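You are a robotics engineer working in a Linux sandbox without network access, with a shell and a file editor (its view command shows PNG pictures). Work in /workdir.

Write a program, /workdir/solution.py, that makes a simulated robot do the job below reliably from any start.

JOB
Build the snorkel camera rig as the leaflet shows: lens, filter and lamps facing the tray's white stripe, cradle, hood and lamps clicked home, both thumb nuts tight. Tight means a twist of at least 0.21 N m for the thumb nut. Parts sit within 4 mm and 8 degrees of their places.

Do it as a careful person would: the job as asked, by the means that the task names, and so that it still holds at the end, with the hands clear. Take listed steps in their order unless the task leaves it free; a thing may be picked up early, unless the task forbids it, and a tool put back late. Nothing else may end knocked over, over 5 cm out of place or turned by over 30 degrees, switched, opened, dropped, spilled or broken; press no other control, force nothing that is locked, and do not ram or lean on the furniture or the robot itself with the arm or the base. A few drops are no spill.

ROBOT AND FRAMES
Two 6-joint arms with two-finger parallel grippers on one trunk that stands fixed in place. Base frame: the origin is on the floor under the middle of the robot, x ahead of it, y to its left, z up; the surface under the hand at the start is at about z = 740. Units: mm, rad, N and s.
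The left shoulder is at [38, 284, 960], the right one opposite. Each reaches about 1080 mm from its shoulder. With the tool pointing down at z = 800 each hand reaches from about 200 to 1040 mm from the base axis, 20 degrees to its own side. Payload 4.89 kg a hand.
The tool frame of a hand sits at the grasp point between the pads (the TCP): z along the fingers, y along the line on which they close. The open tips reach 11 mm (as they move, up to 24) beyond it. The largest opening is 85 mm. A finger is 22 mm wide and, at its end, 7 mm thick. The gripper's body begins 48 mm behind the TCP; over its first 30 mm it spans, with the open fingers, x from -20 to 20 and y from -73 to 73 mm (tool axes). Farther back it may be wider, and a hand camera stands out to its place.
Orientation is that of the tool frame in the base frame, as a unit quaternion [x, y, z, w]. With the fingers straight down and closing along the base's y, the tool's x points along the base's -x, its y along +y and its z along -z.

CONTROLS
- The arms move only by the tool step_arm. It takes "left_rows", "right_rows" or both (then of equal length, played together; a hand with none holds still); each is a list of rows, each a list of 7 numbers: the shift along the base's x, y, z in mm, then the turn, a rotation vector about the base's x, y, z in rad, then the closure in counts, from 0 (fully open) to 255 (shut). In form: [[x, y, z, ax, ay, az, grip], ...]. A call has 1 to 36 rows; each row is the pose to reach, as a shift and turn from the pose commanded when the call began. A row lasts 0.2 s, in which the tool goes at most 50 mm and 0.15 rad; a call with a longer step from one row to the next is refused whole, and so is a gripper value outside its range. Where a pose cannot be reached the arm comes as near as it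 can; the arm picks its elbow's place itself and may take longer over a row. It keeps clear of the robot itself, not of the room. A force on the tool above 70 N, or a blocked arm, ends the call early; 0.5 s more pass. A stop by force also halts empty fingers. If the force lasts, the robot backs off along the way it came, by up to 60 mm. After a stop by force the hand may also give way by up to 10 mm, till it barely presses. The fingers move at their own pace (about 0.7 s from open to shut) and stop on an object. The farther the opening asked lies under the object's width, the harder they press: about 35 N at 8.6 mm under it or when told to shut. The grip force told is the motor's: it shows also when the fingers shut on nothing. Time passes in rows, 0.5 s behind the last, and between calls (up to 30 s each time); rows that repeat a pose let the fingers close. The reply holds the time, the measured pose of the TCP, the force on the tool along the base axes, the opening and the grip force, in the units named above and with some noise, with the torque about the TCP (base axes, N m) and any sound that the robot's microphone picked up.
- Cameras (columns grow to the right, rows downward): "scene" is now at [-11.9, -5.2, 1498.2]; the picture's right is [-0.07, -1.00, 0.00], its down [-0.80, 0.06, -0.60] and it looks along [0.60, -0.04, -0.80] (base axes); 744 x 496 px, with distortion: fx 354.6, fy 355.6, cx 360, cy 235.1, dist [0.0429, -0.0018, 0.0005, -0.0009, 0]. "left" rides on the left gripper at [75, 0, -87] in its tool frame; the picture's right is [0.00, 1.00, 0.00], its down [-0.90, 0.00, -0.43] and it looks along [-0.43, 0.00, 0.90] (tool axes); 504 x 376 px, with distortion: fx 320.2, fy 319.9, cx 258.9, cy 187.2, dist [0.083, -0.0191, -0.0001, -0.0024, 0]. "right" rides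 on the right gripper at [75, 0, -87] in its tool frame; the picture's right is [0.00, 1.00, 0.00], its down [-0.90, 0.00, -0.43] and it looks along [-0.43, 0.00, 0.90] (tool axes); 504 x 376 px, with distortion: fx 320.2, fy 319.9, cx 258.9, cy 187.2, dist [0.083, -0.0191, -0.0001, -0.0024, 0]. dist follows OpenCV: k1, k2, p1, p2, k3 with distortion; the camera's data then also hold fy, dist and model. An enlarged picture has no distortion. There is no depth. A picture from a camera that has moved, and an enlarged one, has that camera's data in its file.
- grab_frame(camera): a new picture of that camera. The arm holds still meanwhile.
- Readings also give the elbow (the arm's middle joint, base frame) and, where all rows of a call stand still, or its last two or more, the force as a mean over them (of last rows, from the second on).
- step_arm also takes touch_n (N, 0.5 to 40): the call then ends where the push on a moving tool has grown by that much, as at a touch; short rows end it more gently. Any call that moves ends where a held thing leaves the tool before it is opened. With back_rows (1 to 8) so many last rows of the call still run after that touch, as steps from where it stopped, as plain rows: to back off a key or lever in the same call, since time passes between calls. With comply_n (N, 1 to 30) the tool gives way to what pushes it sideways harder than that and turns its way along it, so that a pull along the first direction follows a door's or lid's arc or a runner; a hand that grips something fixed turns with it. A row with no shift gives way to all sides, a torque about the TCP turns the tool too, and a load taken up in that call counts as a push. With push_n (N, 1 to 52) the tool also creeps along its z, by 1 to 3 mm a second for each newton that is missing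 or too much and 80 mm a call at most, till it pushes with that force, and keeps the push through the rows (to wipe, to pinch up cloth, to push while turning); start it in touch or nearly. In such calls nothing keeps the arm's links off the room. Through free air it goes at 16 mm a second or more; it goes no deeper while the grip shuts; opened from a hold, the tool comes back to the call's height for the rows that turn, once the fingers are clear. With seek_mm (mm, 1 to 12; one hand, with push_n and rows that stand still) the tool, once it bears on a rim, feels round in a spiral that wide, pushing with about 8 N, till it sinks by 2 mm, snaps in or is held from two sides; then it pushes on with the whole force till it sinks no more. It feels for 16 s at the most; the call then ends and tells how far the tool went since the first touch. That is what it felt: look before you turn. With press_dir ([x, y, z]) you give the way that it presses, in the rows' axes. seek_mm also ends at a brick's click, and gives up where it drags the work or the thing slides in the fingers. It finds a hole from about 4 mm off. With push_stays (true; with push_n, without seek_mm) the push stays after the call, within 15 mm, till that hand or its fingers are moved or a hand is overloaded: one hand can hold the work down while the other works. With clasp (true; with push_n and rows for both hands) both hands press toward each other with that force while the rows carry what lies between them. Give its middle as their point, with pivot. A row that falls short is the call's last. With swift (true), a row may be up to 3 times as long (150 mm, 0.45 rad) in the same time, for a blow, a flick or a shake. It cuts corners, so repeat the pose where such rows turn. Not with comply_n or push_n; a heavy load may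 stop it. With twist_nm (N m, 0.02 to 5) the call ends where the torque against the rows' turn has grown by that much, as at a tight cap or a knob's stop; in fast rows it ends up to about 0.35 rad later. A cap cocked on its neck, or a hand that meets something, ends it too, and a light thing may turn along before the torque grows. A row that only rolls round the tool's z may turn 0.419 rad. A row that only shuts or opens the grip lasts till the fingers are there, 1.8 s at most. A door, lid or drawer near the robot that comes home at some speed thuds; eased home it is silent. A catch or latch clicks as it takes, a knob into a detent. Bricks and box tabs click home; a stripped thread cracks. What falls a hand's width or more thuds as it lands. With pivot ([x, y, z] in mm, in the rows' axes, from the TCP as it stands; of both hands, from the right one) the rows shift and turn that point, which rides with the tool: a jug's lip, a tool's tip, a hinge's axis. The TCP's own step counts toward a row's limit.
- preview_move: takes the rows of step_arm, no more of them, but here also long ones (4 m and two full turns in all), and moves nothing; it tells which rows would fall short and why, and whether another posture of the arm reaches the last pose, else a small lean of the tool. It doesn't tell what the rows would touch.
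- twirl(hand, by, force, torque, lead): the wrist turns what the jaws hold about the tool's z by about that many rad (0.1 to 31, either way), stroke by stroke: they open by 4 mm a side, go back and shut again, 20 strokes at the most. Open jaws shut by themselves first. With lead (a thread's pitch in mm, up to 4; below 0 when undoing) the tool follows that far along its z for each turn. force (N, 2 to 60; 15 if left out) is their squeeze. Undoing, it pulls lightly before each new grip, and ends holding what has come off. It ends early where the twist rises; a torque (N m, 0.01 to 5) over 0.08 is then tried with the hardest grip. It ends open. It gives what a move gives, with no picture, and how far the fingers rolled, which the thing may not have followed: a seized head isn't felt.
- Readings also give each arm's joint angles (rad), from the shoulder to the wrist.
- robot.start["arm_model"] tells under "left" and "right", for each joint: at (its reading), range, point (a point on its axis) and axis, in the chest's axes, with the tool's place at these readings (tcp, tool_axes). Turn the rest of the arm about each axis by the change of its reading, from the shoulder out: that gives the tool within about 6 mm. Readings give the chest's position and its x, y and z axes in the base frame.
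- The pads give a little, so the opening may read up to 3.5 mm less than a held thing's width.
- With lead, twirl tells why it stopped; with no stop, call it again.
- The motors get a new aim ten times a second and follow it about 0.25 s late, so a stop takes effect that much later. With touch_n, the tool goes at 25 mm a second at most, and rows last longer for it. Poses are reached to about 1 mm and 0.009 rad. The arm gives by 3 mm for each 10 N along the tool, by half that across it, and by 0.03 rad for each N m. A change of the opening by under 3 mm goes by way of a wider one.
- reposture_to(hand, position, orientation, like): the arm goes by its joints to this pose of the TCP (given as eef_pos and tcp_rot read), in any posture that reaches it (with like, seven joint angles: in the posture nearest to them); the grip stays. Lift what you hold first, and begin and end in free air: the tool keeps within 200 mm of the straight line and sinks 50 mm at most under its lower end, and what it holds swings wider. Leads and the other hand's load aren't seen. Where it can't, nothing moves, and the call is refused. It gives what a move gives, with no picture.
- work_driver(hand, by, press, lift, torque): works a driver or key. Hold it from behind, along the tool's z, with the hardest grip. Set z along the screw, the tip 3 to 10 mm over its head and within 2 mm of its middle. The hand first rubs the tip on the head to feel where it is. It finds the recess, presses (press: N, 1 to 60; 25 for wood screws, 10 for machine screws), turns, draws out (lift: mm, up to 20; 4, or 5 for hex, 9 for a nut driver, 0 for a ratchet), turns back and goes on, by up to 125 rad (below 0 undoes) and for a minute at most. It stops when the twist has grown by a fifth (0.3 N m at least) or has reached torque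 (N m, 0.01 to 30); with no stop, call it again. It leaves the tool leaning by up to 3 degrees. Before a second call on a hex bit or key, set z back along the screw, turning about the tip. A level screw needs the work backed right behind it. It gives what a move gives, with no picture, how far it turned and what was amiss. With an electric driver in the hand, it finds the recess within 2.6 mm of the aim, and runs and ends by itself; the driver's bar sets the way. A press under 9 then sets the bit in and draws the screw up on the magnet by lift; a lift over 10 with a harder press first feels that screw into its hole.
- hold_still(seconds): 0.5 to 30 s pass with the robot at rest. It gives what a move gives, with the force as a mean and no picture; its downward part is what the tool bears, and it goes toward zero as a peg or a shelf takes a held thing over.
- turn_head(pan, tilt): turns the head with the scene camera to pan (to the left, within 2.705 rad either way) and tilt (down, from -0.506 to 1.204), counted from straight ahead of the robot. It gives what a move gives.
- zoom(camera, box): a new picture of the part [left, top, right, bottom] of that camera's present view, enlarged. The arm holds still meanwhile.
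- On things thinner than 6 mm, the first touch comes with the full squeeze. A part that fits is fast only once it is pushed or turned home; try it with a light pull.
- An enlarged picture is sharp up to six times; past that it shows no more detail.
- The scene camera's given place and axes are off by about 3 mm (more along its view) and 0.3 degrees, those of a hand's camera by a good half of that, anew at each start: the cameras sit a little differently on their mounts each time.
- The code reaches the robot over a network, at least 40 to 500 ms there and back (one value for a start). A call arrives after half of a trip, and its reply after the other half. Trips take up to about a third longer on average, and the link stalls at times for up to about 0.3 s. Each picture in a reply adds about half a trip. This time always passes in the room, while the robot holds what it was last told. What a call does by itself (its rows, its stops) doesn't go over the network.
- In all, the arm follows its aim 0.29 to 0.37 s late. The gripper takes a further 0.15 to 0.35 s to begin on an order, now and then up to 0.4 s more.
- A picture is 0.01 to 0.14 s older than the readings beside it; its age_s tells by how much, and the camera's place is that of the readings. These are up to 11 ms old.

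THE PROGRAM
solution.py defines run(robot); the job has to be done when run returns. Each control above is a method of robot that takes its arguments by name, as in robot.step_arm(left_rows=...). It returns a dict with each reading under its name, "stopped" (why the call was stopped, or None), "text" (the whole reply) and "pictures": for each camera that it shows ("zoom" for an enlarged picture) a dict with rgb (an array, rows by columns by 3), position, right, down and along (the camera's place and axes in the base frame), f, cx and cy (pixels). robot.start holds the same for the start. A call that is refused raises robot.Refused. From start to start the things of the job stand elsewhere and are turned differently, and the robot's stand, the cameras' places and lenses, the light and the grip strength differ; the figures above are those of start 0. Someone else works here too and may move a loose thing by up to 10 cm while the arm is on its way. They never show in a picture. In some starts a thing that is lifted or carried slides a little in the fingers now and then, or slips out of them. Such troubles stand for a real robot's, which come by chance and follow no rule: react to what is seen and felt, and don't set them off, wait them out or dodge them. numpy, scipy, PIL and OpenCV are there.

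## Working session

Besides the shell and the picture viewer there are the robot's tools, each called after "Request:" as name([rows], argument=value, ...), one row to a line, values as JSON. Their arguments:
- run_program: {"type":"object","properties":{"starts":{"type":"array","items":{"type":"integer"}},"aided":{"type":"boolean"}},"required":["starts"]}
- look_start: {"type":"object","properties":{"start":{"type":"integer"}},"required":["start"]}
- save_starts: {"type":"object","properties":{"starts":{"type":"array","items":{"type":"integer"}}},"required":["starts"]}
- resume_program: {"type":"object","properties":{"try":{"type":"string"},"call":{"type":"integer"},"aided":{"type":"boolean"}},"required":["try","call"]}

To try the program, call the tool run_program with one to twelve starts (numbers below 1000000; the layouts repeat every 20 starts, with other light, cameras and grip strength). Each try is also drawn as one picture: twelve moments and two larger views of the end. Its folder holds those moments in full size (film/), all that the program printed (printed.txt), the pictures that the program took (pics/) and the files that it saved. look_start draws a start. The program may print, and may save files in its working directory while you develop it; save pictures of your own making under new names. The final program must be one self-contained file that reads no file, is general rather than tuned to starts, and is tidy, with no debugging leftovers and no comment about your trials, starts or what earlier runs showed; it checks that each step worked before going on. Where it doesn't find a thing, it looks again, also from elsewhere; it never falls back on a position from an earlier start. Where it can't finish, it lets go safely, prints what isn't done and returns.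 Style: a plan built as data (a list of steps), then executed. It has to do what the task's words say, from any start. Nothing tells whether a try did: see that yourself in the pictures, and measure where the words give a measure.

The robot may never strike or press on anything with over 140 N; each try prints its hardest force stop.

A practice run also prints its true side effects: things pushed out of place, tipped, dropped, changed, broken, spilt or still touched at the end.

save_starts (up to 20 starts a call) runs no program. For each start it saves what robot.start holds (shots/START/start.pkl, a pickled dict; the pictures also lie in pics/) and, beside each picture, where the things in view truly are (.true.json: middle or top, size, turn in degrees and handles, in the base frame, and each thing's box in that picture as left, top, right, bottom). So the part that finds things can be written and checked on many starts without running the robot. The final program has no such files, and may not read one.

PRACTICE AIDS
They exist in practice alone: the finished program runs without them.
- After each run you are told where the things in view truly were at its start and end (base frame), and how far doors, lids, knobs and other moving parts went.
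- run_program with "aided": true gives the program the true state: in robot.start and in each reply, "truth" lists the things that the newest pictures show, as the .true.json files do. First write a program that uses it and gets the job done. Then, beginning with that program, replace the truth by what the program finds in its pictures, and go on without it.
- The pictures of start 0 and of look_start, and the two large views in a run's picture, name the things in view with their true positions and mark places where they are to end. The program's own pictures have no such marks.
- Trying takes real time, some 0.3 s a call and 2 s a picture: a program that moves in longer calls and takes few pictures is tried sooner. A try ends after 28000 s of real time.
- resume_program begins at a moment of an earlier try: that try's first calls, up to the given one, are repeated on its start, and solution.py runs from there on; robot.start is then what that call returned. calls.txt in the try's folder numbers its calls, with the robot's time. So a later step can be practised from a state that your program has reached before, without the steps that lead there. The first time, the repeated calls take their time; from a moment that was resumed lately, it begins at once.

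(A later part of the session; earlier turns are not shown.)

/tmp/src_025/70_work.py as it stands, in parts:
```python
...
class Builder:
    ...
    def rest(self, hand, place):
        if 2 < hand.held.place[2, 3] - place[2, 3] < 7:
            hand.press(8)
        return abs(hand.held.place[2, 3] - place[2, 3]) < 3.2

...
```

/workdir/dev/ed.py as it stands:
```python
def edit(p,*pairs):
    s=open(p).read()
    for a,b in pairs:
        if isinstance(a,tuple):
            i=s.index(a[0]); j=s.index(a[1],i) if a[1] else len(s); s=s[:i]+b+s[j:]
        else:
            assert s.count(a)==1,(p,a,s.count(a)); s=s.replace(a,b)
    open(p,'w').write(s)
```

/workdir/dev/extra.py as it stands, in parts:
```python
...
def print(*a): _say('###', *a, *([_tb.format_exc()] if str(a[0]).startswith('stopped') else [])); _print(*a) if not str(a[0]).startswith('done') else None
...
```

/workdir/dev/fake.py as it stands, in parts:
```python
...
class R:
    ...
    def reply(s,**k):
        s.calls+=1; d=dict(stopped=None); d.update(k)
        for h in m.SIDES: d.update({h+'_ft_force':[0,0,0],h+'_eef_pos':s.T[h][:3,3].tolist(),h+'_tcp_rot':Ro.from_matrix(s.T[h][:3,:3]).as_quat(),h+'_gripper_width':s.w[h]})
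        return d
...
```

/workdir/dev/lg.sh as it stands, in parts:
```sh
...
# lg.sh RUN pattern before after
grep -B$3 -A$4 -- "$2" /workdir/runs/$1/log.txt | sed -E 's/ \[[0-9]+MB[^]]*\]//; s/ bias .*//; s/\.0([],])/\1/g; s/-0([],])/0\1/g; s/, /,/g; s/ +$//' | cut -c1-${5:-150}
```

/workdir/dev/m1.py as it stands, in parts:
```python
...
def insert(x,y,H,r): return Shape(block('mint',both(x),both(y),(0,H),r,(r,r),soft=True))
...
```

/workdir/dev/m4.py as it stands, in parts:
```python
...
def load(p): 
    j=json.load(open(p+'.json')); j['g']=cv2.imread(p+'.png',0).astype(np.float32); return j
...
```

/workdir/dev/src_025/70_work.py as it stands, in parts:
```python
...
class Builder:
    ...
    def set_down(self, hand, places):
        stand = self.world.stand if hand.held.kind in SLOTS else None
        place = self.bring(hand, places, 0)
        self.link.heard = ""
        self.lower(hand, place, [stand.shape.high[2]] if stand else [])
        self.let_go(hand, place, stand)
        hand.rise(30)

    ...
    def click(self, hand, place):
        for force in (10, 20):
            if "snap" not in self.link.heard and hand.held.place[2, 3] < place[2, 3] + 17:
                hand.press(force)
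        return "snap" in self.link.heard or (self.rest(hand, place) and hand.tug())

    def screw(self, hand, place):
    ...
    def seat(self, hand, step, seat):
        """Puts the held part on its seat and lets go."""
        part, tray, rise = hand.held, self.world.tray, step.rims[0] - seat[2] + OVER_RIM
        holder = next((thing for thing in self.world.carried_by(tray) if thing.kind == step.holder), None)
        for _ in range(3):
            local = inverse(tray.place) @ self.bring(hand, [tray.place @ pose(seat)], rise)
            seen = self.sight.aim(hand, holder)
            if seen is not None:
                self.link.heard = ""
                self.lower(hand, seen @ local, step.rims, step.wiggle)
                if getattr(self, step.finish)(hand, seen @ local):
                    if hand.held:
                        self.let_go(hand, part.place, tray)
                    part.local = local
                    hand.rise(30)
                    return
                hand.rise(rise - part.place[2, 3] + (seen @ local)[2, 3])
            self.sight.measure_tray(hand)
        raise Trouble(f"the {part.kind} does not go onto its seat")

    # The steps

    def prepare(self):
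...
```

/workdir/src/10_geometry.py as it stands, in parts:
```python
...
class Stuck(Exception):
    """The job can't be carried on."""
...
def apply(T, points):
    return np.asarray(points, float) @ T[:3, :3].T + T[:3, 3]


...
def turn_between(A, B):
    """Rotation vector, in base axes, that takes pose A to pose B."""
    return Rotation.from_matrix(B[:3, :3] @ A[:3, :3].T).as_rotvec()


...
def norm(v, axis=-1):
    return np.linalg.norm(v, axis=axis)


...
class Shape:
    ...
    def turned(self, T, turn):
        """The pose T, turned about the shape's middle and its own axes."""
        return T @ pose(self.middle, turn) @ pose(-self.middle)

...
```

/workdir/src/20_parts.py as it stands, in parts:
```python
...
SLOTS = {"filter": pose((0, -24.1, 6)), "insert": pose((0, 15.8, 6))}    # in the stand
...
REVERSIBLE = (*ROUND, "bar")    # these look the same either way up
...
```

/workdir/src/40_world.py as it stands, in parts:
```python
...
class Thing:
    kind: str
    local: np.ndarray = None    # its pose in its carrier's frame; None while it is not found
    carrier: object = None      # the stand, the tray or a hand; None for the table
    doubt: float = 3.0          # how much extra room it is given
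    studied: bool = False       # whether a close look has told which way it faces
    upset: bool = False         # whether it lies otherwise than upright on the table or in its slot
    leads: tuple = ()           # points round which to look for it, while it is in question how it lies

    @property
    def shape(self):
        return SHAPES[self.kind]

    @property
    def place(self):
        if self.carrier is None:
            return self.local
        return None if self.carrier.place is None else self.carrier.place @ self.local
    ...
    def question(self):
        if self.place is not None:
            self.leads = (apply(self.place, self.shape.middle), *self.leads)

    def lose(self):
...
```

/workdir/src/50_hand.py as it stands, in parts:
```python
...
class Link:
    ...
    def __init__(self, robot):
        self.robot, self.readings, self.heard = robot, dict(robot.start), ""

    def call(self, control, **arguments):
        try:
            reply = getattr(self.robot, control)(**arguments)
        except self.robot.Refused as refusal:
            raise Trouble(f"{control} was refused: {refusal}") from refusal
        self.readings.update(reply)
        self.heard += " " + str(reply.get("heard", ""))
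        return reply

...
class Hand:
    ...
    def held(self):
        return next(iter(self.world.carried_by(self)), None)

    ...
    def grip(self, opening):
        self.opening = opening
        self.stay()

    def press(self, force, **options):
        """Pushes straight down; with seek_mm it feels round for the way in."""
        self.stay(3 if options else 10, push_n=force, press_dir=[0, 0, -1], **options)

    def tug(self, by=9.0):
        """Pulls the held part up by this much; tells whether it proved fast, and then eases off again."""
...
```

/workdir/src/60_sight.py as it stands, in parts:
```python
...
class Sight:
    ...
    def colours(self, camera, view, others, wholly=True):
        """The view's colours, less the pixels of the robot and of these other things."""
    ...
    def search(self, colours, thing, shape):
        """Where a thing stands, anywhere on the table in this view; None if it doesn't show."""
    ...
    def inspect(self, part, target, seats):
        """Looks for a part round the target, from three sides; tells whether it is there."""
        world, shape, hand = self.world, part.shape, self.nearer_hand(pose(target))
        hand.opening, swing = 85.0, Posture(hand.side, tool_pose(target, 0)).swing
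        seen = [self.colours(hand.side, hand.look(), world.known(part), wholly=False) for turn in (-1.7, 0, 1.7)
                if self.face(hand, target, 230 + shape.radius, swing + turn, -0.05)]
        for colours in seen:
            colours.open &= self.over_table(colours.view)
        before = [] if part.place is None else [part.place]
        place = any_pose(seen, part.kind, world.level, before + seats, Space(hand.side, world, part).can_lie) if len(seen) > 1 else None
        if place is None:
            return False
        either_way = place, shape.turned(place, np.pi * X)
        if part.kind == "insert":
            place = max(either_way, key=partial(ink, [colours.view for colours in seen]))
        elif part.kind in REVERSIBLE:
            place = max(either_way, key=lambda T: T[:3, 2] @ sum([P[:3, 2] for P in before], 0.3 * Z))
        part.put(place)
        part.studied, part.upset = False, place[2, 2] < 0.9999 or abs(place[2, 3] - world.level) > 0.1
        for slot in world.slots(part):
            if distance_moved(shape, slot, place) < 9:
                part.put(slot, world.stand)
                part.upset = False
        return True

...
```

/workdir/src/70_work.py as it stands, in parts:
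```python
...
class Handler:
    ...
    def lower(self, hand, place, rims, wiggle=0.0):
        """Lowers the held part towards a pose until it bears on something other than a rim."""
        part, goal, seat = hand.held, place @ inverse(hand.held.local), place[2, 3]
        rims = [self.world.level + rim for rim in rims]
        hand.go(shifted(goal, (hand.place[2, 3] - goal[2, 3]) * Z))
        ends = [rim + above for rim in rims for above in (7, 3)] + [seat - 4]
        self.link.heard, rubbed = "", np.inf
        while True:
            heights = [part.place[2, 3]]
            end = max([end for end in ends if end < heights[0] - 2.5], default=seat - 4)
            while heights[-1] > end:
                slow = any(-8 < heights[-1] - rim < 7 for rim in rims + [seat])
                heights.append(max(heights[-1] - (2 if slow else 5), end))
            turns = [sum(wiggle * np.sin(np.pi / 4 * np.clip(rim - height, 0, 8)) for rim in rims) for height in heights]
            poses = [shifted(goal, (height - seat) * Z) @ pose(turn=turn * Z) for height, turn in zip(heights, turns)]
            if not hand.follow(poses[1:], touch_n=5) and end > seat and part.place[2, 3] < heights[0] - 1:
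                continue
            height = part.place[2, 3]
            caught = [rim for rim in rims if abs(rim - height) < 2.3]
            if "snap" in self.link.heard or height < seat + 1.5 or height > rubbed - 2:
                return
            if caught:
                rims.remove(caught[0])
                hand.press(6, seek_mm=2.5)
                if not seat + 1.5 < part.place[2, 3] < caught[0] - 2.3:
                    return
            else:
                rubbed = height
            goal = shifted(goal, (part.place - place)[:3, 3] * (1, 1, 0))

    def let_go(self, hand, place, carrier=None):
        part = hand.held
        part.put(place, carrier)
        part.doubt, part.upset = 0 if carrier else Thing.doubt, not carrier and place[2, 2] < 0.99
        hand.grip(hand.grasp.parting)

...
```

```bash
cd /workdir && grep -l "'pop" runs/0*/log.txt; grep -oh "'heard': '[^']*'" runs/0*/log.txt | sort | uniq -c; sed -n 309,362p runs/033_start12/log.txt | cut -c1-420
```

```text
runs/024_start5/log.txt
runs/029_start105/log.txt
runs/029_start109/log.txt
runs/029_start116/log.txt
runs/030_start17/log.txt
runs/031_start17/log.txt
runs/033_start12/log.txt
      6 'heard': 'pop'
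      1 'heard': 'pop, thud'
    216 'heard': 'snap'
     54 'heard': 'thud'
      1 'heard': 'thud, thud, thud, thud'
> pick filter [344MB cpu 29] right tilt 0 effort 2.2 w 3.0
  180 341s l n14 [397.1, 599.0, 1079.5] F [0.0, 0.0, -0.0] w 84.7    
  181 346s r n19 [627.8, 133.8, 938.5] F [0.0, 0.0, 1.0] w 27.1    
  182 347s r n2 [635.3, 129.7, 941.1] F [0.0, -0.0, -0.0] w 27.1    
  183 349s r n3 [633.8, 127.6, 898.0] F [-1.0, -0.0, 0.0] w 27.1    
> locate right stand [344MB cpu 29]
  184 look locate bias [-0.2, 0.5, 0.7]
     settle ['stand'] d [0.0, 0.55, 0.0] [0.0, 0.0, 0.003] share 0.74 s 2.0
    at [657.2, 132.5, 740.8, -89.4]
     settle ['filter'] d [0.0, 1.09, 0.0] [0.0, 0.0, 0.003] share 0.29 s 0.5
  185 350s r n2 [632.9, 132.0, 896.2] F [-0.0, 0.0, 1.0] w 27.1    
  186 354s r n6 [632.3, 132.4, 835.8] F [1.0, 0.0, -0.0] w 27.1  {'touch_n': 7}  
> confirm right stand [344MB cpu 30]
  187 look confirm bias [-0.5, 0.1, 0.7]
     settle ['stand'] d [0.3, -0.57, 0.0] [0.0, 0.0, -0.0] share 0.80 s 1.0
  188 355s r n2 [633.2, 132.1, 817.6] F [0.0, 1.0, -0.0] w 27.1  {'touch_n': 7}  
  189 356s r n1 [631.9, 133.0, 816.7] F [0.0, -0.0, -1.0] w 27.1    
  190 358s r n1 [632.0, 132.9, 816.6] F [1.0, 0.0, -1.0] w 3.1    
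> seat right filter [344MB cpu 30]
  191 360s r n5 [631.8, 133.0, 896.8] F [0.0, -1.0, -0.0] w 3.1 filter@[139.99, 120.28, 86.2]   
  192 361s r n2 [631.0, 133.3, 940.4] F [1.0, 0.0, 0.0] w 3.1 filter@[139.23, 120.66, 129.8]   
  193 364s r n12 [503.1, -26.2, 941.3] F [0.0, -0.0, -0.0] w 3.1 filter@[-5.34, -23.88, 130.7]   
  194 366s r n2 [502.5, -30.8, 909.7] F [0.0, -0.0, -1.0] w 3.1 filter@[-6.41, -28.4, 99.1]   
> measure_hold right [344MB cpu 30]
  195 look measure_hold bias [-0.4, 0.3, 1.0]
     settle ['filter'] d [0.43, -0.36, 0.17] [-0.005, -0.003, 0.001] share 0.80 s 5
     settle ['filter'] d [-0.27, 0.49, 0.13] [-0.007, -0.0, 0.035] share 0.61 s 5
     settle ['filter'] d [2.02, -6.0, 0.47] [-0.014, -0.002, -0.153] share 0.61 s 5
     settle ['filter'] d [-0.0, -0.09, -0.02] [-0.001, -0.0, -0.001] share 0.81 s 0.4
> aim right hood [344MB cpu 30]
  196 look aim bias [-0.5, 0.4, 1.1]
     settle ['tray'] d [-0.0, 0.08, 0.23] [0.0, 0.0, 0.004] share 0.74 s 0.6
     settle ['hood'] d [-0.21, -0.42, 0.0] [0.0, 0.0, 0.018] share 0.53 s 0.7
  197 367s r n2 [502.4, -29.5, 909.8] F [0.0, -1.0, -0.0] w 3.1 filter@[-6.28, -27.11, 99.27]   
  198 369s r n4 [503.5, -28.9, 889.7] F [-1.0, 0.0, -1.0] w 3.1 filter@[-5.13, -26.63, 79.17] {'touch_n': 5}  
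  199 370s r n2 [502.4, -28.7, 887.1] F [0.0, 0.0, -0.0] w 3.1 filter@[-6.2, -26.31, 76.57] {'touch_n': 5}  
  200 371s r n2 [502.5, -29.9, 884.1] F [-0.0, -0.0, -0.0] w 3.1 filter@[-6.22, -27.51, 73.57] {'touch_n': 5}  
  201 373s r n3 [502.8, -30.8, 878.5] F [0.0, 1.0, -2.0] w 3.1 filter@[-6.02, -28.45, 67.97] {'touch_n': 5}  
  202 374s r n14 [503.0, -29.9, 875.8] F [0.0, 2.0, 0.0] w 3.1 filter@[-5.73, -27.57, 65.27] {'touch_n': 5} TOUCH 
  203 385s r n3 [499.7, -31.4, 841.2] F [1.0, -1.0, 1.0] w 3.5 filter@[-8.31, -28.62, 30.67] {'push_n': 6, 'seek_mm': 2.5} stopped in row 3 (right hand): it sank and bears again, or is held from two sides; the commanded pose is now the measured one {'the right tool went since the first touch': [-3.2, -1.6, 0.1], 'heard': 'pop'}
  204 386s r n3 [501.2, -30.3, 840.5] F [0.0, 2.0, 1.0] w 3.5 filter@[-7.26, -27.37, 29.97] {'touch_n': 5} TOUCH {'heard': 'snap'}
  205 388s r n1 [501.1, -31.0, 840.7] F [0.0, -0.0, 1.0] w 10.8    
  206 389s r n3 [500.4, -33.3, 869.1] F [-0.0, 0.0, 0.0] w 10.8    
> is_seated right filter [344MB cpu 30]
> measure_tray right [344MB cpu 30]
  207 392s r n13 [511.2, -60.1, 1005.5] F [-0.0, 0.0, -0.0] w 10.8    
  208 look measure_tray bias [-0.8, 0.2, 0.8]
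     settle ['tray'] d [-0.44, -0.29, 0.0] [0.0, 0.0, -0.0] share 0.72 s 3.0
     settle ['filter'] d [-0.83, 0.16, 0.57] [0.0, 0.0, 0.008] share 0.53 s 1
### done: filter
> pick weight [344MB cpu 32] right tilt -39 effort 2.0 w 42.0
  209 399s r n16 [681.1, -147.4, 846.4] F [-0.0, -0.0, 0.0] w 58.4    
> locate right weight [344MB cpu 32]
  210 look locate bias [-0.4, 0.5, 1.2]
```

View /workdir/runs/002_start0/leaf.png

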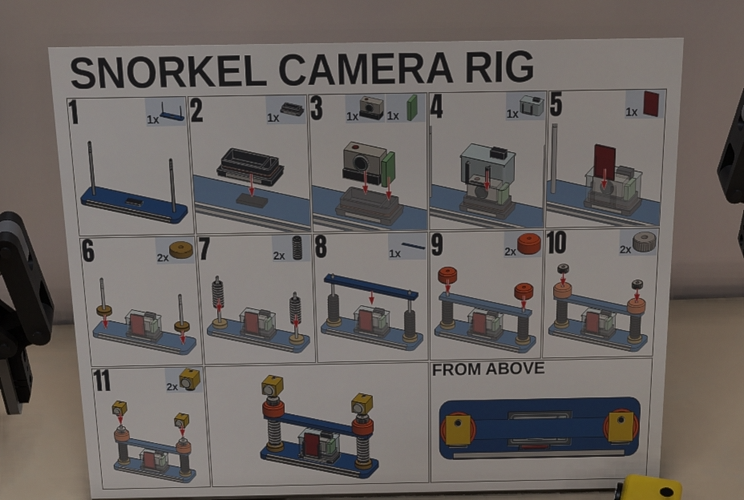

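```bash
cd /workdir && for r in 024_start5 029_start105 029_start109 029_start116 030_start17 031_start17; do echo "--- $r"; grep -E "^  [0-9]+ [0-9]+s|^###|settle \['hood'\]" runs/$r/log.txt | grep -B4 -A3 "'pop" | sed -E 's/stopped in row.*measured one//; s/the (left|right) tool went since the first touch/went/' | cut -c1-230; done; echo; grep -h "filter@.*seek_mm" runs/0{25,29,33}*/log.txt | sed -E 's/stopped in row 3 \((left|right) hand\)//; s/; the commanded pose is now the measured one//; s/the (left|right) tool went since the first touch/went/' | cut -c1-260; ls -d runs/0{25,29,33}* | wc -l
```

```text
--- 024_start5
  419 1213s r n2 [703.5, -59.2, 968.7] F [0.0, 0.0, -0.0] w 36.1 lamp@[-118.28, -1.89, 180.11]   
  420 1214s r n2 [703.8, -59.1, 960.7] F [0.0, 0.0, -1.0] w 36.1 lamp@[-118.54, -2.06, 172.11] {'touch_n': 5}  
  421 1215s r n2 [702.5, -58.1, 956.0] F [-0.0, 1.0, -1.0] w 36.1 lamp@[-117.02, -2.68, 167.41] {'touch_n': 5}  
  422 1218s r n9 [702.9, -59.4, 943.2] F [0.0, -2.0, -2.0] w 36.1 lamp@[-117.54, -1.1, 154.61] {'touch_n': 5} TOUCH {'heard': 'snap'}
  423 1219s r n1 [702.8, -58.7, 943.8] F [0.0, 0.0, -0.0] w 43.9    {'heard': 'pop'}
  424 1221s r n4 [702.6, -59.2, 994.7] F [1.0, -0.0, -1.0] w 43.9    
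  425 1223s r n4 [573.2, -85.0, 1001.3] F [0.0, 0.0, -0.0] w 43.9    
  427 1228s r n14 [400.8, -600.7, 1081.9] F [0.0, 0.0, -0.0] w 43.9    
--- 029_start105
  459 1221s l n2 [474.8, 1.6, 979.4] F [-0.0, 0.0, -0.0] w 36.0 lamp@[117.47, 0.26, 191.44]   
  460 1223s l n5 [472.9, 1.6, 959.7] F [-0.0, 0.0, -2.0] w 36.0 lamp@[119.36, 0.36, 171.74] {'touch_n': 5}  
  461 1224s l n1 [474.1, 1.4, 955.4] F [0.0, -0.0, -0.0] w 36.0 lamp@[118.1, 0.64, 167.44] {'touch_n': 5}  
  462 1226s l n9 [474.4, 2.3, 942.8] F [1.0, 2.0, -1.0] w 36.0 lamp@[118.06, -0.44, 154.84] {'touch_n': 5} TOUCH {'heard': 'snap'}
  463 1227s l n1 [474.5, 1.2, 944.1] F [-1.0, 0.0, 0.0] w 44.1    {'heard': 'pop'}
  464 1229s l n3 [474.2, 1.4, 983.3] F [-2.0, 0.0, 0.0] w 44.1    
  465 1230s l n4 [603.3, 26.7, 1002.9] F [-0.0, -0.0, -1.0] w 44.1    
### done: lamp
--- 029_start109
  447 1328s l n2 [442.7, -95.7, 978.3] F [-1.0, 1.0, -1.0] w 36.1 lamp@[-118.15, -1.28, 193.19]   
  448 1330s l n5 [442.9, -96.4, 955.1] F [-0.0, 0.0, 0.0] w 36.1 lamp@[-118.48, -1.59, 169.99] {'touch_n': 5}  
  449 1331s l n2 [443.0, -96.1, 952.5] F [0.0, -1.0, -1.0] w 36.1 lamp@[-118.5, -1.73, 167.39] {'touch_n': 5}  
  450 1334s l n9 [443.0, -95.8, 940.5] F [-0.0, 2.0, -1.0] w 36.1 lamp@[-118.19, -1.8, 155.39] {'touch_n': 5} TOUCH {'heard': 'snap'}
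  451 1335s l n1 [443.1, -95.9, 941.7] F [-0.0, -0.0, 0.0] w 44.3    {'heard': 'pop'}
  452 1336s l n3 [443.2, -95.8, 982.0] F [0.0, -0.0, 0.0] w 44.3    
  453 1338s l n4 [429.6, 37.1, 1000.2] F [0.0, 0.0, 1.0] w 44.3    
  455 1342s l n8 [639.6, -137.5, 871.0] F [0.0, 0.0, -0.0] w 52.0    
--- 029_start116
  401 1132s r n2 [669.8, -205.2, 980.9] F [0.0, -0.0, -0.0] w 36.0 lamp@[116.22, 0.28, 194.02]   
  402 1134s r n5 [669.4, -205.0, 957.6] F [0.0, -0.0, -1.0] w 36.0 lamp@[115.54, -0.03, 170.72] {'touch_n': 5}  
  403 1135s r n2 [669.5, -206.2, 954.3] F [-0.0, 0.0, -2.0] w 36.0 lamp@[116.75, -0.03, 167.42] {'touch_n': 5}  
  404 1137s r n9 [669.7, -207.4, 942.1] F [-1.0, -2.0, -1.0] w 36.0 lamp@[118.14, 0.45, 155.22] {'touch_n': 5} TOUCH {'heard': 'snap'}
  405 1139s r n1 [669.6, -206.3, 943.2] F [0.0, -0.0, -1.0] w 43.9    {'heard': 'pop'}
  406 1140s r n3 [669.8, -206.3, 982.8] F [-0.0, -0.0, -0.0] w 43.9    
  407 1142s r n4 [607.9, -90.0, 1003.9] F [-0.0, 1.0, 0.0] w 43.9    
  409 1147s r n11 [540.8, 20.3, 870.1] F [-0.0, -0.0, 1.0] w 52.0    
--- 030_start17
  68 163s l n5 [625.9, 77.6, 863.8] F [-0.0, -0.0, -9.0] w 39.9 cradle@[-0.66, -2.87, 91.56]   
  69 164s l n2 [622.8, 78.7, 857.8] F [1.0, 0.0, -9.0] w 39.9 cradle@[0.01, 0.35, 85.56]   
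  72 168s l n10 [679.9, 90.5, 999.5] F [0.0, 0.0, -9.0] w 39.9 cradle@[19.67, -54.8, 227.58]   
### cradle: the tray is not where it was
  75 175s l n17 [499.1, -150.2, 937.8] F [0.0, 0.0, -1.0] w 39.9 cradle@[-243.24, 91.74, 166.0]   {'heard': 'pop, thud'}
  76 176s l n3 [498.8, -150.7, 858.3] F [-0.0, -0.0, -0.0] w 39.9 cradle@[-244.15, 91.86, 86.49]   
  78 178s l n2 [500.9, -150.4, 858.4] F [-0.0, 1.0, -0.0] w 39.9 cradle@[-243.31, 90.33, 86.51]   
  79 183s l n22 [502.3, -151.1, 773.0] F [-0.0, 0.0, 0.0] w 39.9 cradle@[-243.5, 88.76, 1.11] {'touch_n': 5} TOUCH 
--- 031_start17
  107 228s l n5 [624.4, 80.3, 868.5] F [0.0, 0.0, -10.0] w 39.7 cradle@[1.56, -0.74, 94.9]   
  108 229s l n2 [623.7, 79.3, 858.6] F [1.0, 1.0, -9.0] w 39.7 cradle@[0.42, -0.13, 85.0]   
  111 233s l n10 [680.2, 90.0, 1001.1] F [-0.0, 1.0, -10.0] w 39.7 cradle@[19.57, -54.73, 228.18]   
### cradle: the tray is not where it was
  114 241s l n17 [499.4, -149.0, 940.1] F [-0.0, -1.0, -1.0] w 39.7 cradle@[-242.53, 91.57, 167.23]   {'heard': 'pop'}
  115 243s l n3 [500.2, -149.2, 858.6] F [0.0, 1.0, -1.0] w 39.7 cradle@[-242.34, 91.03, 85.73]   
  117 245s l n2 [501.1, -150.9, 858.3] F [0.0, 1.0, -1.0] w 39.7 cradle@[-244.03, 89.44, 85.54]   
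  118 249s l n21 [501.4, -151.1, 773.9] F [1.0, 0.0, 0.0] w 39.7 cradle@[-244.43, 89.25, 1.14] {'touch_n': 5} TOUCH 

  142 307s l n3 [507.3, -3.4, 840.3] F [-0.0, -1.0, 1.0] w 3.0 filter@[-7.34, -27.57, 30.48] {'push_n': 6, 'seek_mm': 2.5} : it sank and bears again, or is held from two sides {'went': [-0.2, 0.9, 0.0]}
  136 261s l n3 [641.9, 18.0, 841.4] F [1.0, 1.0, 1.0] w 3.1 filter@[-5.67, -27.94, 29.74] {'push_n': 6, 'seek_mm': 2.5} : it sank and bears again, or is held from two sides {'went': [-1.9, 1.1, -42.7]}
  138 286s l n3 [639.2, 17.6, 843.0] F [7.0, -3.0, 6.0] w 3.4 filter@[-6.57, -27.47, 30.49] {'push_n': 6, 'seek_mm': 2.5}  {'went': [-3.6, 1.2, -0.3]}
  140 259s l n3 [644.1, 18.0, 841.1] F [-0.0, 0.0, 1.0] w 3.3 filter@[-6.98, -25.32, 30.29] {'push_n': 6, 'seek_mm': 2.5} : it sank and bears again, or is held from two sides {'went': [0.8, 0.6, -35.6]}
  203 385s r n3 [499.7, -31.4, 841.2] F [1.0, -1.0, 1.0] w 3.5 filter@[-8.31, -28.62, 30.67] {'push_n': 6, 'seek_mm': 2.5} : it sank and bears again, or is held from two sides {'went': [-3.2, -1.6, 0.1], 'heard': 'pop'}
36
```

```bash
cd /workdir && cat > dev/pops.py <<'EOF'
import sys,re,glob,numpy as np,pickle
rows=[]
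for f in sorted(sum([glob.glob('runs/%s*/log.txt'%a) for a in sys.argv[2:]],[])):
    L=[l for l in open(f) if re.match(r'  \d+ \d+s',l)]
    for i,l in enumerate(L[:-2]):
        if "'snap'" in l and sys.argv[1]+'@' in l:
            j=next(k for k in range(i,len(L)) if '@' not in L[k])
            P=[[np.array(eval(x)) for x in re.findall(r'\[[^\]]*\]',y)[:2]] for y in L[i:j+1]]
            z=float(re.search(r'@\[.*?, .*?, (.*?)\]',l)[1])
            rows.append(((P[-1][0]-P[0][0])[2],np.linalg.norm((P[-1][0]-P[0][0])[:2]),z,P[0][1].tolist(),j-i,'POP' if any("'pop" in x for x in L[i:j+2]) else '',f.split('/')[1]))
for r in sorted(rows): print('%.1f %.1f z%.1f'%r[:3],*r[3:])
EOF
python dev/pops.py lamp 024 025 029 033 | awk '{printf "%s%s", $0, (NR%2?"  |  ":"\n")}' | sed 's/\.0\([],]\)/\1/g; s/_start/_/g'; python - <<'EOF'
import glob,pickle
for r in ('029_start105','029_start109','029_start116','029_start103'):
    for f in sorted(glob.glob('/workdir/runs/%s/v*.pkl'%r))[-1:]:
        print(r,[(t['centre'],t['tilt'],t.get('foot_top_z')) for t in pickle.load(open(f,'rb'))['truth'] if 'lamp' in t['name']])
EOF
```

```text
-0.2 0.9 z155.5 [-2, -2, 0] 1  033_113  |  -0.1 0.0 z155.8 [-0, 0, 1] 1  024_6
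0.0 0.0 z154.2 [1, 0, 0] 1  029_105  |  0.0 0.0 z154.4 [-1, -0, 2] 1  029_107
0.0 0.0 z154.9 [0, 0, 1] 1  033_12  |  0.0 0.0 z155.0 [-0, -0, 1] 1  029_107
0.0 0.0 z155.0 [-1, 0, -0] 1  033_111  |  0.0 0.0 z155.2 [1, 1, 1] 1  033_118
0.0 0.0 z155.3 [-0, 0, 1] 1  033_2  |  0.0 0.0 z155.5 [0, 0, 1] 1  029_119
0.0 0.0 z155.8 [-1, -1, -0] 1  033_110  |  0.0 0.1 z154.7 [0, 0, -2] 1  033_113
0.0 0.1 z154.8 [-0, 0, 1] 1  025_4  |  0.0 0.1 z155.0 [-0, 0, 0] 1  029_103
0.0 0.1 z155.3 [-0, 1, 1] 1  033_108  |  0.0 0.1 z155.4 [-1, -1, -0] 1  033_114
0.0 0.1 z155.0 [0, 0, 1] 1  025_17  |  0.0 0.1 z155.2 [3, -1, -3] 1  025_10
0.0 0.6 z155.0 [-0, 0, -0] 1  033_100  |  0.0 1.0 z154.8 [1, 1, -3] 1  033_115
0.1 0.0 z154.9 [0, 0, -1] 1  025_11  |  0.1 0.0 z155.5 [0, 0, -3] 1  029_106
0.1 0.0 z155.3 [-1, -0, 0] 1  025_9  |  0.1 0.9 z155.1 [-1, 1, -1] 1  029_106
0.2 0.1 z155.6 [-0, 1, -1] 1  025_19  |  0.3 0.1 z155.4 [0, -0, -2] 1  033_100
0.3 0.1 z155.0 [0, 1, -2] 1  024_1  |  0.3 0.3 z154.8 [-0, 1, -2] 1  033_110
0.3 0.3 z155.3 [0, -1, -2] 1  033_104  |  0.3 0.4 z154.9 [-4, -1, -1] 1  025_8
0.4 0.1 z154.7 [0, 1, -2] 1  025_17  |  0.4 0.3 z155.7 [-0, -1, -3] 1  025_19
0.4 0.1 z155.2 [1, -0, -2] 1  024_6  |  0.4 0.5 z155.2 [-1, 2, -2] 1  033_2
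0.4 0.9 z155.2 [-2, 1, -1] 1  029_14  |  0.5 0.4 z155.3 [-3, 0, -2] 1  024_16
0.6 0.7 z154.6 [0, -2, -2] 1 POP 024_5  |  0.6 0.1 z155.1 [-1, 0, -2] 1  029_101
0.6 0.5 z154.7 [1, 1, -2] 1  033_117  |  0.6 0.7 z155.1 [-3, -1, -1] 1  029_116
0.6 1.0 z155.7 [-3, 1, 0] 1  029_119  |  0.7 0.4 z155.5 [-1, -0, -2] 1  025_9
0.7 1.1 z155.4 [-1, 4, -2] 1  029_14  |  0.8 0.1 z155.1 [-1, -0, -2] 1  033_115
0.8 0.1 z154.5 [1, 0, -2] 1  025_8  |  0.8 0.8 z155.3 [-2, 1, -2] 1  033_114
0.8 1.0 z155.5 [3, 1, -3] 1  029_101  |  0.8 1.6 z154.9 [2, 2, -1] 1  033_117
0.9 0.2 z155.2 [2, -1, -1] 1  033_12  |  0.9 1.2 z154.9 [-1, 3, -0] 1  024_7
0.9 1.3 z155.3 [-3, 0, -2] 1  024_7  |  0.9 0.0 z155.1 [1, 0, -2] 1  033_108
0.9 0.1 z155.7 [-0, 0, -2] 1  029_13  |  0.9 0.8 z154.8 [0, 0, -2] 1  033_118
1.0 0.3 z154.9 [-0, -2, -2] 1  025_18  |  1.0 0.3 z154.9 [1, 1, -2] 1  024_5
1.0 1.3 z154.5 [-1, -2, -1] 1  025_10  |  1.1 1.0 z154.9 [2, 0, -0] 1  024_1
1.1 0.1 z154.7 [1, 0, -2] 1  025_4  |  1.1 0.1 z155.0 [-3, 0, -2] 1  033_111
1.1 0.2 z155.6 [1, 0, -4] 1  029_109  |  1.1 0.3 z154.9 [-1, 1, -2] 1  025_15
1.1 1.1 z155.2 [-1, -2, -1] 1 POP 029_116  |  1.1 1.2 z154.7 [-0, -2, -0] 1  025_11
1.1 1.3 z154.9 [-0, 2, -3] 1  025_15  |  1.2 0.9 z155.5 [-1, -2, -2] 1  029_13
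1.2 1.1 z154.9 [-2, -1, -2] 1  024_16  |  1.2 0.1 z155.4 [-0, 2, -1] 1 POP 029_109
1.2 0.8 z155.3 [0, 2, -1] 1  033_104  |  1.2 0.8 z154.1 [-1, 4, -2] 1  025_18
1.3 1.1 z154.8 [1, 2, -1] 1 POP 029_105  |  1.4 0.5 z153.8 [-4, 1, -1] 1  029_103
029_start105 [([703.0, -58.0, 917.0], 0, [895.0, 938.0])]
029_start109 [([532.0, 122.0, 917.0], 0, [895.0, 938.0])]
029_start116 [([667.0, -207.0, 916.0], 0, [895.0, 938.0])]
029_start103 [([767.0, -120.0, 917.0], 0, [895.0, 938.0])]
```

```bash
cd /workdir && awk '/### done: grip/{p=1} p{print} /### done: bar/{exit}' runs/033_start104/log.txt | grep -v "^> \(locate\|confirm\|measure\|aim\)\|look \|settle \['bar'\].* s 5" | sed -E 's/stopped in row 3 \((left|right) hand\)//; s/; the commanded pose is now the measured one//; s/the (left|right) tool went since the first touch/went/; s/\.0([],])/\1/g; s/\{.touch_n.: ([0-9]+)\}/t\1/' | cut -c1-200 | head -90
```

```text
### done: grip
> pick bar [323MB cpu 26] left tilt 0 effort 1.5 w 28.0
  247 520s l n12 [823.2, 29.4, 850.1] F [0, -0, 1] w 43.6    
     settle ['bar'] d [0.06, -0, 0] [0, 0, 0] share 0.78 s 2.0
    at [828.2, -21.7, 740.7, 94.9]
  249 522s l n2 [824.3, 28.4, 850] F [-0, 0, -0] w 43.6    
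  250 526s l n8 [823.4, 28.4, 779.8] F [0, 0, -1] w 43.6  t7  
     settle ['bar'] d [-0.02, 0.18, 0] [0, 0, -0.001] share 0.74 s 1.0
  252 528s l n2 [824, 28.6, 765.4] F [0, 0, -1] w 43.6  t7  
  253 529s l n1 [822.7, 28.6, 765.6] F [-0, -0, -0] w 43.6    
  254 531s l n1 [822.7, 28.6, 765.9] F [1, -0, 1] w 27.7    
> seat left bar [323MB cpu 26]
  255 533s l n5 [823, 28.5, 855.4] F [1, -0, -3] w 27.7 bar@[81.29, 108.24, 89.28]   
  256 535s l n3 [822.8, 28.6, 940.8] F [1, 1, -2] w 27.7 bar@[81.19, 108.04, 174.68]   
  257 537s l n4 [719.4, 108.6, 957.4] F [-0, -0, -2] w 27.7 bar@[1.75, 0.05, 191.78]   
     settle ['bar'] d [0.01, 0.39, 0.24] [0.002, -0.003, 0.004] share 0.83 s 0.4
     settle ['tray'] d [-0.68, 0.5, 1.11] [0, 0, 0] share 0.77 s 0.6
  260 541s l n2 [719.6, 111.1, 957.1] F [1, 0, -2] w 27.7 bar@[-1.25, 0.52, 191.52]   
  261 543s l n5 [719.5, 110.9, 936.8] F [1, -0, -2] w 27.7 bar@[-1.09, 0.88, 171.15] t5  
  262 544s l n1 [718.6, 110.8, 932.7] F [-0, 0, -2] w 27.7 bar@[-1.05, -0.44, 166.91] t5  
  263 547s l n9 [719.5, 110.6, 908.3] F [0, 0, -2] w 27.7 bar@[-0.86, 0.67, 142.5] t5  
  264 548s l n2 [719.5, 111.2, 904.2] F [0, -0, -2] w 27.7 bar@[-1.35, 0.63, 138.62] t5  
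  265 550s l n15 [719.3, 111.1, 902] F [1, 0, -2] w 27.7 bar@[-1.39, 0.44, 136.13] t5 TOUCH 
  266 559s l n3 [718.6, 109.3, 863.7] F [1, -1, -0] w 27.7 bar@[-1.06, -0.35, 95.2] {'push_n': 6, 'seek_mm': 2.5} : it sank and bears again, or is held from two sides {'went': [-0.7, -2.2, -38]}
> lift left [323MB cpu 27]
> straighten [323MB cpu 27]
  267 561s l n3 [718.5, 109.8, 869.1] F [1, 0, -2] w 27.7 bar@[-0.06, -0.04, 103.31] t12  
> tug [323MB cpu 27]
  268 569s l n36 [718.9, 110.6, 939.4] F [-0, 0, -3] w 27.7 bar@[-0.86, 0.36, 173.61] t6  
  269 572s l n9 [718, 109.4, 959.1] F [-0, 0, -2] w 27.7 bar@[0.34, -0.54, 193.31] t6  
  270 573s l n3 [718, 109.4, 959] F [0, -1, -1] w 27.7 bar@[0.34, -0.54, 193.21]   
     tug False
  271 577s l n13 [660.7, 58.9, 1001.6] F [-0, 0, -2] w 27.7 bar@[1.07, -8.36, 236.18]   
     settle ['tray'] d [0.1, 0.06, 0] [0, 0, 0.001] share 0.70 s 3.0
  273 581s l n13 [718.9, 110.3, 957.8] F [-0, -1, -2] w 27.7 bar@[-0.66, 0.38, 192.01]   
     settle ['bar'] d [-0.62, -0.02, -0.17] [0.001, 0.001, -0.002] share 0.79 s 0.4
     settle ['tray'] d [-0.38, 0.3, 1.17] [0, 0, 0.001] share 0.69 s 0.6
  276 584s l n2 [718.8, 110.3, 957.6] F [1, -0, -2] w 27.7 bar@[-0.65, -0.04, 192.61]   
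  277 586s l n5 [719.8, 110.3, 936.6] F [0, -1, -2] w 27.7 bar@[-0.65, 1.03, 171.61] t5  
  278 587s l n1 [719.8, 110.4, 932] F [-1, -0, -1] w 27.7 bar@[-0.82, 0.75, 166.87] t5  
  279 590s l n9 [719.6, 110.2, 908.1] F [0, -0, -2] w 27.7 bar@[-0.41, 0.76, 143.39] t5  
  280 591s l n1 [719.6, 110.3, 903.8] F [-0, 0, -2] w 27.7 bar@[-0.65, 0.69, 138.81] t5  
  281 594s l n15 [719.3, 110.3, 885.6] F [1, -0, -2] w 27.7 bar@[-0.37, 0.53, 121.17] t5 TOUCH 
  282 595s l n8 [719.3, 110, 885.6] F [1, 0, -1] w 27.7 bar@[-0.5, 0.53, 120.33] t5 TOUCH 
> lift left [323MB cpu 27]
> straighten [323MB cpu 27]
> tug [323MB cpu 27]
  283 603s l n35 [719.3, 110.1, 954.1] F [0, -0, -2] w 27.7 bar@[-0.89, 0.53, 188.26] t6  
  284 605s l n3 [719.4, 110, 954.1] F [-0, 0, -1] w 27.7 bar@[-0.79, 0.63, 188.26]   
     tug False
  285 606s l n2 [719.5, 110.1, 964.1] F [-1, 0, -3] w 27.7 bar@[-0.89, 0.73, 198.26]   
  286 610s l n13 [661.3, 59.5, 1002.1] F [0, -0, -3] w 27.7 bar@[0.78, -7.8, 237.21]   
     settle ['tray'] d [0.02, -0.18, 0] [0, 0, -0.001] share 0.70 s 3.0
  288 614s l n13 [718.2, 109.5, 957.5] F [-1, -0, -2] w 27.7 bar@[0.14, -0.17, 192.43]   
     settle ['bar'] d [-0.61, -0.25, -0.06] [0.001, 0, -0.007] share 0.74 s 0.4
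     settle ['tray'] d [-0.32, 0.21, 0.06] [0, 0, -0] share 0.78 s 0.6
  291 617s l n2 [718.4, 109.7, 957] F [-0, 1, -2] w 27.7 bar@[0.13, -0.46, 192.49]   
  292 619s l n5 [719.3, 110.6, 936.1] F [-0, 0, -2] w 27.7 bar@[-0.77, 0.44, 171.59] t5  
  293 620s l n1 [719.1, 110.8, 931.6] F [-0, 0, -2] w 27.7 bar@[-1.08, 0.63, 166.88] t5  
  294 623s l n9 [719.4, 110.3, 907.6] F [0, -1, -1] w 27.7 bar@[-0.61, 0.68, 142.81] t5  
  295 624s l n2 [718.6, 110.1, 903.9] F [1, -1, -1] w 27.7 bar@[-0.41, -0.12, 139.11] t5  
  296 626s l n16 [718.9, 109.9, 902.7] F [1, -1, -2] w 27.7 bar@[-0.28, -0.24, 137.77] t5 TOUCH 
  297 632s l n3 [719.5, 110.2, 885.7] F [1, -0, -1] w 27.7 bar@[-0.3, 0.01, 121.34] {'push_n': 6, 'seek_mm': 2.5} : it sank and bears again, or is held from two sides {'went': [0.2, 0.1, -15.8]}
  298 633s l n8 [719.4, 110.1, 885.7] F [-1, 0, -2] w 27.7 bar@[-0.34, 0.12, 121.05] t5 TOUCH 
  299 634s l n8 [718.6, 110, 884.3] F [0, -1, -3] w 27.7 bar@[-0.35, 0.13, 119.44] t5 TOUCH 
> lift left [323MB cpu 28]
> straighten [323MB cpu 28]
> tug [323MB cpu 28]
  300 643s l n36 [718.4, 109.7, 955.3] F [-0, -0, -2] w 27.7 bar@[0.05, 0.32, 190.65] t6  
  301 644s l n4 [718.3, 109.9, 963.9] F [-0, -1, -3] w 27.7 bar@[-0.25, -0.24, 199.04] t6  
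  302 646s l n3 [718.3, 109.8, 963.9] F [-0, -0, -2] w 27.7 bar@[-0.15, -0.24, 199.04]   
     tug False
  303 650s l n13 [660.2, 60.6, 1002.6] F [0, -0, -2] w 27.7 bar@[-1, -8.53, 238.2]   
     settle ['tray'] d [0.12, -0.06, 0] [0, 0, 0] share 0.72 s 3.0
### bar: the bar does not go onto its seat
> recover [323MB cpu 28]
> put_away left [323MB cpu 28]
> lift left [323MB cpu 28]
> set_down left [323MB cpu 28]
  305 654s l n13 [498.5, -70.4, 939.4] F [0, -0, -2] w 27.7 bar@[180.3, -220.12, 174.88]   
  306 656s l n3 [499.9, -69.1, 849.9] F [1, -1, -1] w 27.7 bar@[178.9, -218.97, 85.16]   
     settle ['bar'] d [-0.15, 0.11, -0.18] [0.001, 0.001, -0.006] share 0.60 s 0.4
  308 658s l n2 [499.1, -71.9, 850.5] F [0, 0, -3] w 27.7 bar@[179.74, -219.52, 84.69]   
     settle ['bar'] d [0.05, 0.07, -0.09] [0.001, 0, -0] share 0.76 s 0.4
  310 660s l n2 [500.1, -71.5, 850] F [0, -1, -1] w 27.7 bar@[179.41, -218.64, 84.48]   
  311 665s l n21 [500.6, -71.2, 765.8] F [0, 0, -3] w 27.7 bar@[179.15, -218.52, 0.35] t5 TOUCH 
  312 667s l n1 [500.6, -71.5, 765.9] F [0, -1, 0] w 36.5    
  313 669s l n5 [500.1, -71.1, 855.7] F [-0, 1, -1] w 36.5    
> survey [323MB cpu 29]
  314 673s l n17 [400, 600.1, 1079.2] F [1, -0, 1] w 36.5    
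```

```bash
cd /workdir && cat > dev/tries.py <<'EOF'
"""seat attempts and seeks per kind: tries.py 029 033"""
import sys,re,glob,collections
A=collections.Counter();S=collections.Counter();N=collections.Counter();where=collections.defaultdict(list)
for f in sorted(sum([glob.glob('runs/%s*/log.txt'%a) for a in sys.argv[1:]],[])):
    cur='';n=0
    for l in open(f):
        g=re.match(r'> seat \w+ (\w+)',l)
        if g: cur=g[1];N[cur]+=1;n=0
        if l.startswith('> aim'):
            A[cur]+=1;n+=1
            if n>1: where[cur].append(f.split('/')[1].replace('_start','_'))
        if 'seek_mm' in l: S[cur]+=1
for k in N: print(k,'seats',N[k],'aims',A[k],'seeks',S[k],where[k])
EOF
python dev/tries.py 025 029 033; grep -h "bar@.*TOUCH" runs/0{25,29,33}*/log.txt | sed -E 's/.*bar@\[(.*), (.*), ([0-9.]*)\].*/\3/' | sort -n | tr '\n' ' '
```

```text
cradle seats 38 aims 35 seeks 2 []
camera seats 35 aims 37 seeks 2 ['025_4', '025_4']
insert seats 35 aims 39 seeks 5 ['025_18', '025_18', '029_105', '029_2']
hood seats 35 aims 34 seeks 15 []
filter seats 37 aims 35 seeks 5 []
weight seats 69 aims 69 seeks 47 ['033_2']
grip seats 69 aims 72 seeks 55 ['025_11', '025_11', '025_9']
bar seats 35 aims 43 seeks 16 ['025_17', '025_17', '029_109', '029_116', '033_104', '033_104', '033_111', '033_113', '033_117']
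float seats 70 aims 66 seeks 40 []
nut seats 68 aims 64 seeks 4 []
lamp seats 62 aims 62 seeks 13 []
0.35 97.09 97.18 97.52 97.59 97.63 97.75 97.77 97.92 97.95 97.98 98.0 98.02 98.02 98.1 98.1 98.16 98.21 98.58 98.64 99.14 99.2 99.77 100.56 101.04 102.41 102.55 109.96 110.5 111.02 111.8 119.36 119.44 119.52 119.61 119.9 119.96 119.97 120.04 120.21 120.33 120.83 121.05 121.17 122.3 126.07 129.31 130.98 132.74 134.43 135.01 135.24 135.62 135.65 135.65 135.7 136.0 136.13 136.44 137.77 162.34 162.85 162.91 163.05 163.08 
```

```bash
cd /workdir && cat > /tmp/e1.py <<'EOF'
import sys; sys.path.insert(0,'dev')
from ed import edit
edit('src/50_hand.py',
('''        self.robot, self.readings, self.heard = robot, dict(robot.start), ""
''','''        self.robot, self.readings = robot, dict(robot.start)
        self.snapped = False    # whether the part in work was heard to click home
        self.undone = 0         # how many clicks were heard to pop open and not to take again
'''),
('''        self.heard += " " + str(reply.get("heard", ""))
''','''        for sound in re.findall("snap|pop", str(reply.get("heard", ""))):
            self.snapped = sound == "snap"
            self.undone = max(self.undone - 1, 0) if self.snapped else self.undone + 1
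'''))
edit('src/70_work.py',
('''        self.link.heard, rubbed = "", np.inf
''','''        self.link.snapped, checked = False, np.inf
'''),
('''            if "snap" in self.link.heard or height < seat + 1.5 or height > rubbed - 2:
                return
            if caught:
                rims.remove(caught[0])
                hand.press(6, seek_mm=2.5)
                if not seat + 1.5 < part.place[2, 3] < caught[0] - 2.3:
                    return
            else:
                rubbed = height
''','''            stalled, checked = height > checked - 2, height
            if self.link.snapped or height < seat + 1.5 or (stalled and not caught):
                return
            if stalled:
                rims.remove(caught[0])
                hand.press(6, seek_mm=2.5)
                if not seat + 1.5 < part.place[2, 3] < caught[0] - 2.3:
                    return
'''))
edit('src/75_build.py',
('''        for force in (10, 20):
            if "snap" not in self.link.heard and hand.held.place[2, 3] < place[2, 3] + 17:
                hand.press(force)
        return "snap" in self.link.heard or (self.rest(hand, place) and hand.tug())
''','''        """Even after a click the part is pressed, so that the hand does not pull at it as it opens."""
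        for force in (8, 14, 20):
            if hand.held.place[2, 3] < place[2, 3] + 17:
                hand.press(force)
            if self.link.snapped:
                return True
        return self.rest(hand, place) and hand.tug()
'''),
('''            self.let_go(hand, part.place, tray)
        part.local = local
''','''            self.let_go(hand, part.place, tray)
        for force in (8, 14, 20, 20):
            if self.link.undone:
                hand.grip(0)
                hand.press(force)
                hand.grip(hand.grasp.parting)
        if self.link.undone:
            raise Stuck("a click has popped open and does not take again")
        part.local = local
'''),
('''self.link.heard = ""''','''self.link.snapped = False'''))
edit('src/40_world.py',
('''while it is in question how it lies
''','''while it is in question how it lies
    last: np.ndarray = field(default_factory=lambda: np.eye(4))     # its pose when that came into question
'''),
('''            self.leads = (apply(self.place, self.shape.middle), *self.leads)
''','''            self.last, self.leads = self.place, (apply(self.place, self.shape.middle), *self.leads)
'''))
edit('src/60_sight.py',
('''        either_way = place, shape.turned(place, np.pi * X)
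        if part.kind == "insert":
            place = max(either_way, key=partial(ink, [colours.view for colours in seen]))
        elif part.kind in REVERSIBLE:
            place = max(either_way, key=lambda T: T[:3, 2] @ sum([P[:3, 2] for P in before], 0.3 * Z))
''','''        # Of poses that look the same, that one is taken which the part is likelier to have fallen into.
        either_way = place, shape.turned(place, np.pi * X)
        if part.kind == "insert":
            place = max(either_way, key=partial(ink, [colours.view for colours in seen]))
        if part.kind in REVERSIBLE:
            place = min(either_way, key=lambda T: norm((T - part.last)[:3, 3]))
        if part.kind in SLOTS:
            place = min(place, shape.turned(place, np.pi * Z), key=lambda T: norm(turn_between(T, part.last)))
'''))
EOF
python /tmp/e1.py; sed -n 1,45p src/10_geometry.py; grep -n "heard" src/*.py dev/*.py | grep -v "^dev/extra\|dev/pops" | cut -c1-160; cat dev/drop_plan.py; cat dev/mkdrop.py
```

```text
import itertools
from collections import Counter
from contextlib import suppress
from dataclasses import dataclass, replace
from functools import cached_property, lru_cache, partial

import cv2
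import numpy as np
from scipy.spatial import ConvexHull, cKDTree
from scipy.spatial.transform import Rotation


class Trouble(Exception):
    """Something did not go as it should."""


class NoWay(Trouble):
    """A hand has no free way to its goal."""


class Stuck(Exception):
    """The job can't be carried on."""


# ----------------------------------------------------------------------------
# Poses (4 x 4 matrices; mm and rad)
# ----------------------------------------------------------------------------

X, Y, Z = np.eye(3)
CUBE_TURNS = Rotation.create_group("O")


def pose(shift=(0, 0, 0), turn=(0, 0, 0)):
    T = np.eye(4)
    T[:3, :3] = cv2.Rodrigues(np.array(turn, float))[0]
    T[:3, 3] = shift
    return T


def frame(origin, x, y, z):
    T = np.eye(4)
    T[:3] = np.column_stack([x, y, z, origin])
    return T


src/50_hand.py:10:        self.snapped = False    # whether the part in work was heard to click home
src/50_hand.py:11:        self.undone = 0         # how many clicks were heard to pop open and not to take again
src/50_hand.py:19:        for sound in re.findall("snap|pop", str(reply.get("heard", ""))):
dev/fake.py:26:                if z<0: T[2,3]-=z; return s.reply(stopped='touch',heard='snap')
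# experiment: the real plan, with parts let fall on purpose near the end of the way to their seats
_todo = []; _rng = [None]
_travel = Hand.travel
def _travel2(self, goal):
    part = self.held
    if part and part.kind in [k for k, _ in _todo] and _sys._getframe(1).f_code.co_name == 'bring' and _sys._getframe(2).f_code.co_name == 'seat':
        case = next(c for c in _todo if c[0] == part.kind); _todo.remove(case)
        corners = self.space.route(self.place, goal, *self.bulk)
        for c in corners[:-1]: self.go(c)
        back = (self.place - goal)[:3, 3]; d = case[1]
        if d < 90: self.go(shifted(goal, unit(back) * min(d, norm(back))))
        else:
            P = goal @ part.local; hole = pose(apply(P, (118 * (1 if d % 2 else -1), 0, 0)))
            self.go(shifted(hole @ pose(turn=(0.02 if d < 96 else 0.15) * Z) @ inverse(hole) @ goal, -18 * Z))
        _say('=== drop', part.kind, d, _r((inverse(self.world.tray.place) @ part.place)[:3, 3]))
        self.grip(min(self.width + 14, 85)); self.stay(3); self.grip(0)
        raise Trouble('still held')
    _travel(self, goal)
Hand.travel = _travel2
def run(robot):
    s = min(_KEYS, key=lambda k: norm(np.array(_KEYS[k]) - [*robot.start['left_eef_pos'], *robot.start['right_eef_pos']]))
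    _rng[0] = np.random.default_rng(s + _SEED); _todo[:] = [(c.rstrip('0123456789'), int(c[len(c.rstrip('0123456789')):])) for c in _CASES[s].split()]
    B = Builder(robot); B.prepare(); last = max(k for k, st in enumerate(PLAN) if st.kind in [k for k, _ in _todo])
    for step in PLAN[0 if any(st.kind in [k for k, _ in _todo] for st in PLAN[:5]) else 5:last + 1]:
        try: B.do(step); _say('=== done', step.kind)
        except Exception as e:
            _say(_tb.format_exc()); _say('=== FAILED', step.kind, repr(e)); _print('FAILED', step.kind, repr(e)); B.world.caution = 1
            if step.kind not in ('insert', 'filter', 'hood', 'camera', 'lamp'): break
            with suppress(Trouble): B.recover()
    B.withdraw()
import sys,pickle; sys.path.insert(0,'/workdir/dev'); import build
K={}
for s in range(20):
    d=pickle.load(open(f'/workdir/shots/{s}/start.pkl','rb')); K[s]=[*d['left_eef_pos'],*d['right_eef_pos']]
t=sys.argv[3] if len(sys.argv)>3 else 'drop_t'
open('/workdir/solution.py','w').write(build.source()+'\n\n'+open('/workdir/dev/extra.py').read()+'\n_KEYS=%r\n_CASES=%s\n_SEED=%s\n'%(K,sys.argv[1],sys.argv[2])+open('/workdir/dev/%s.py'%t).read())
```

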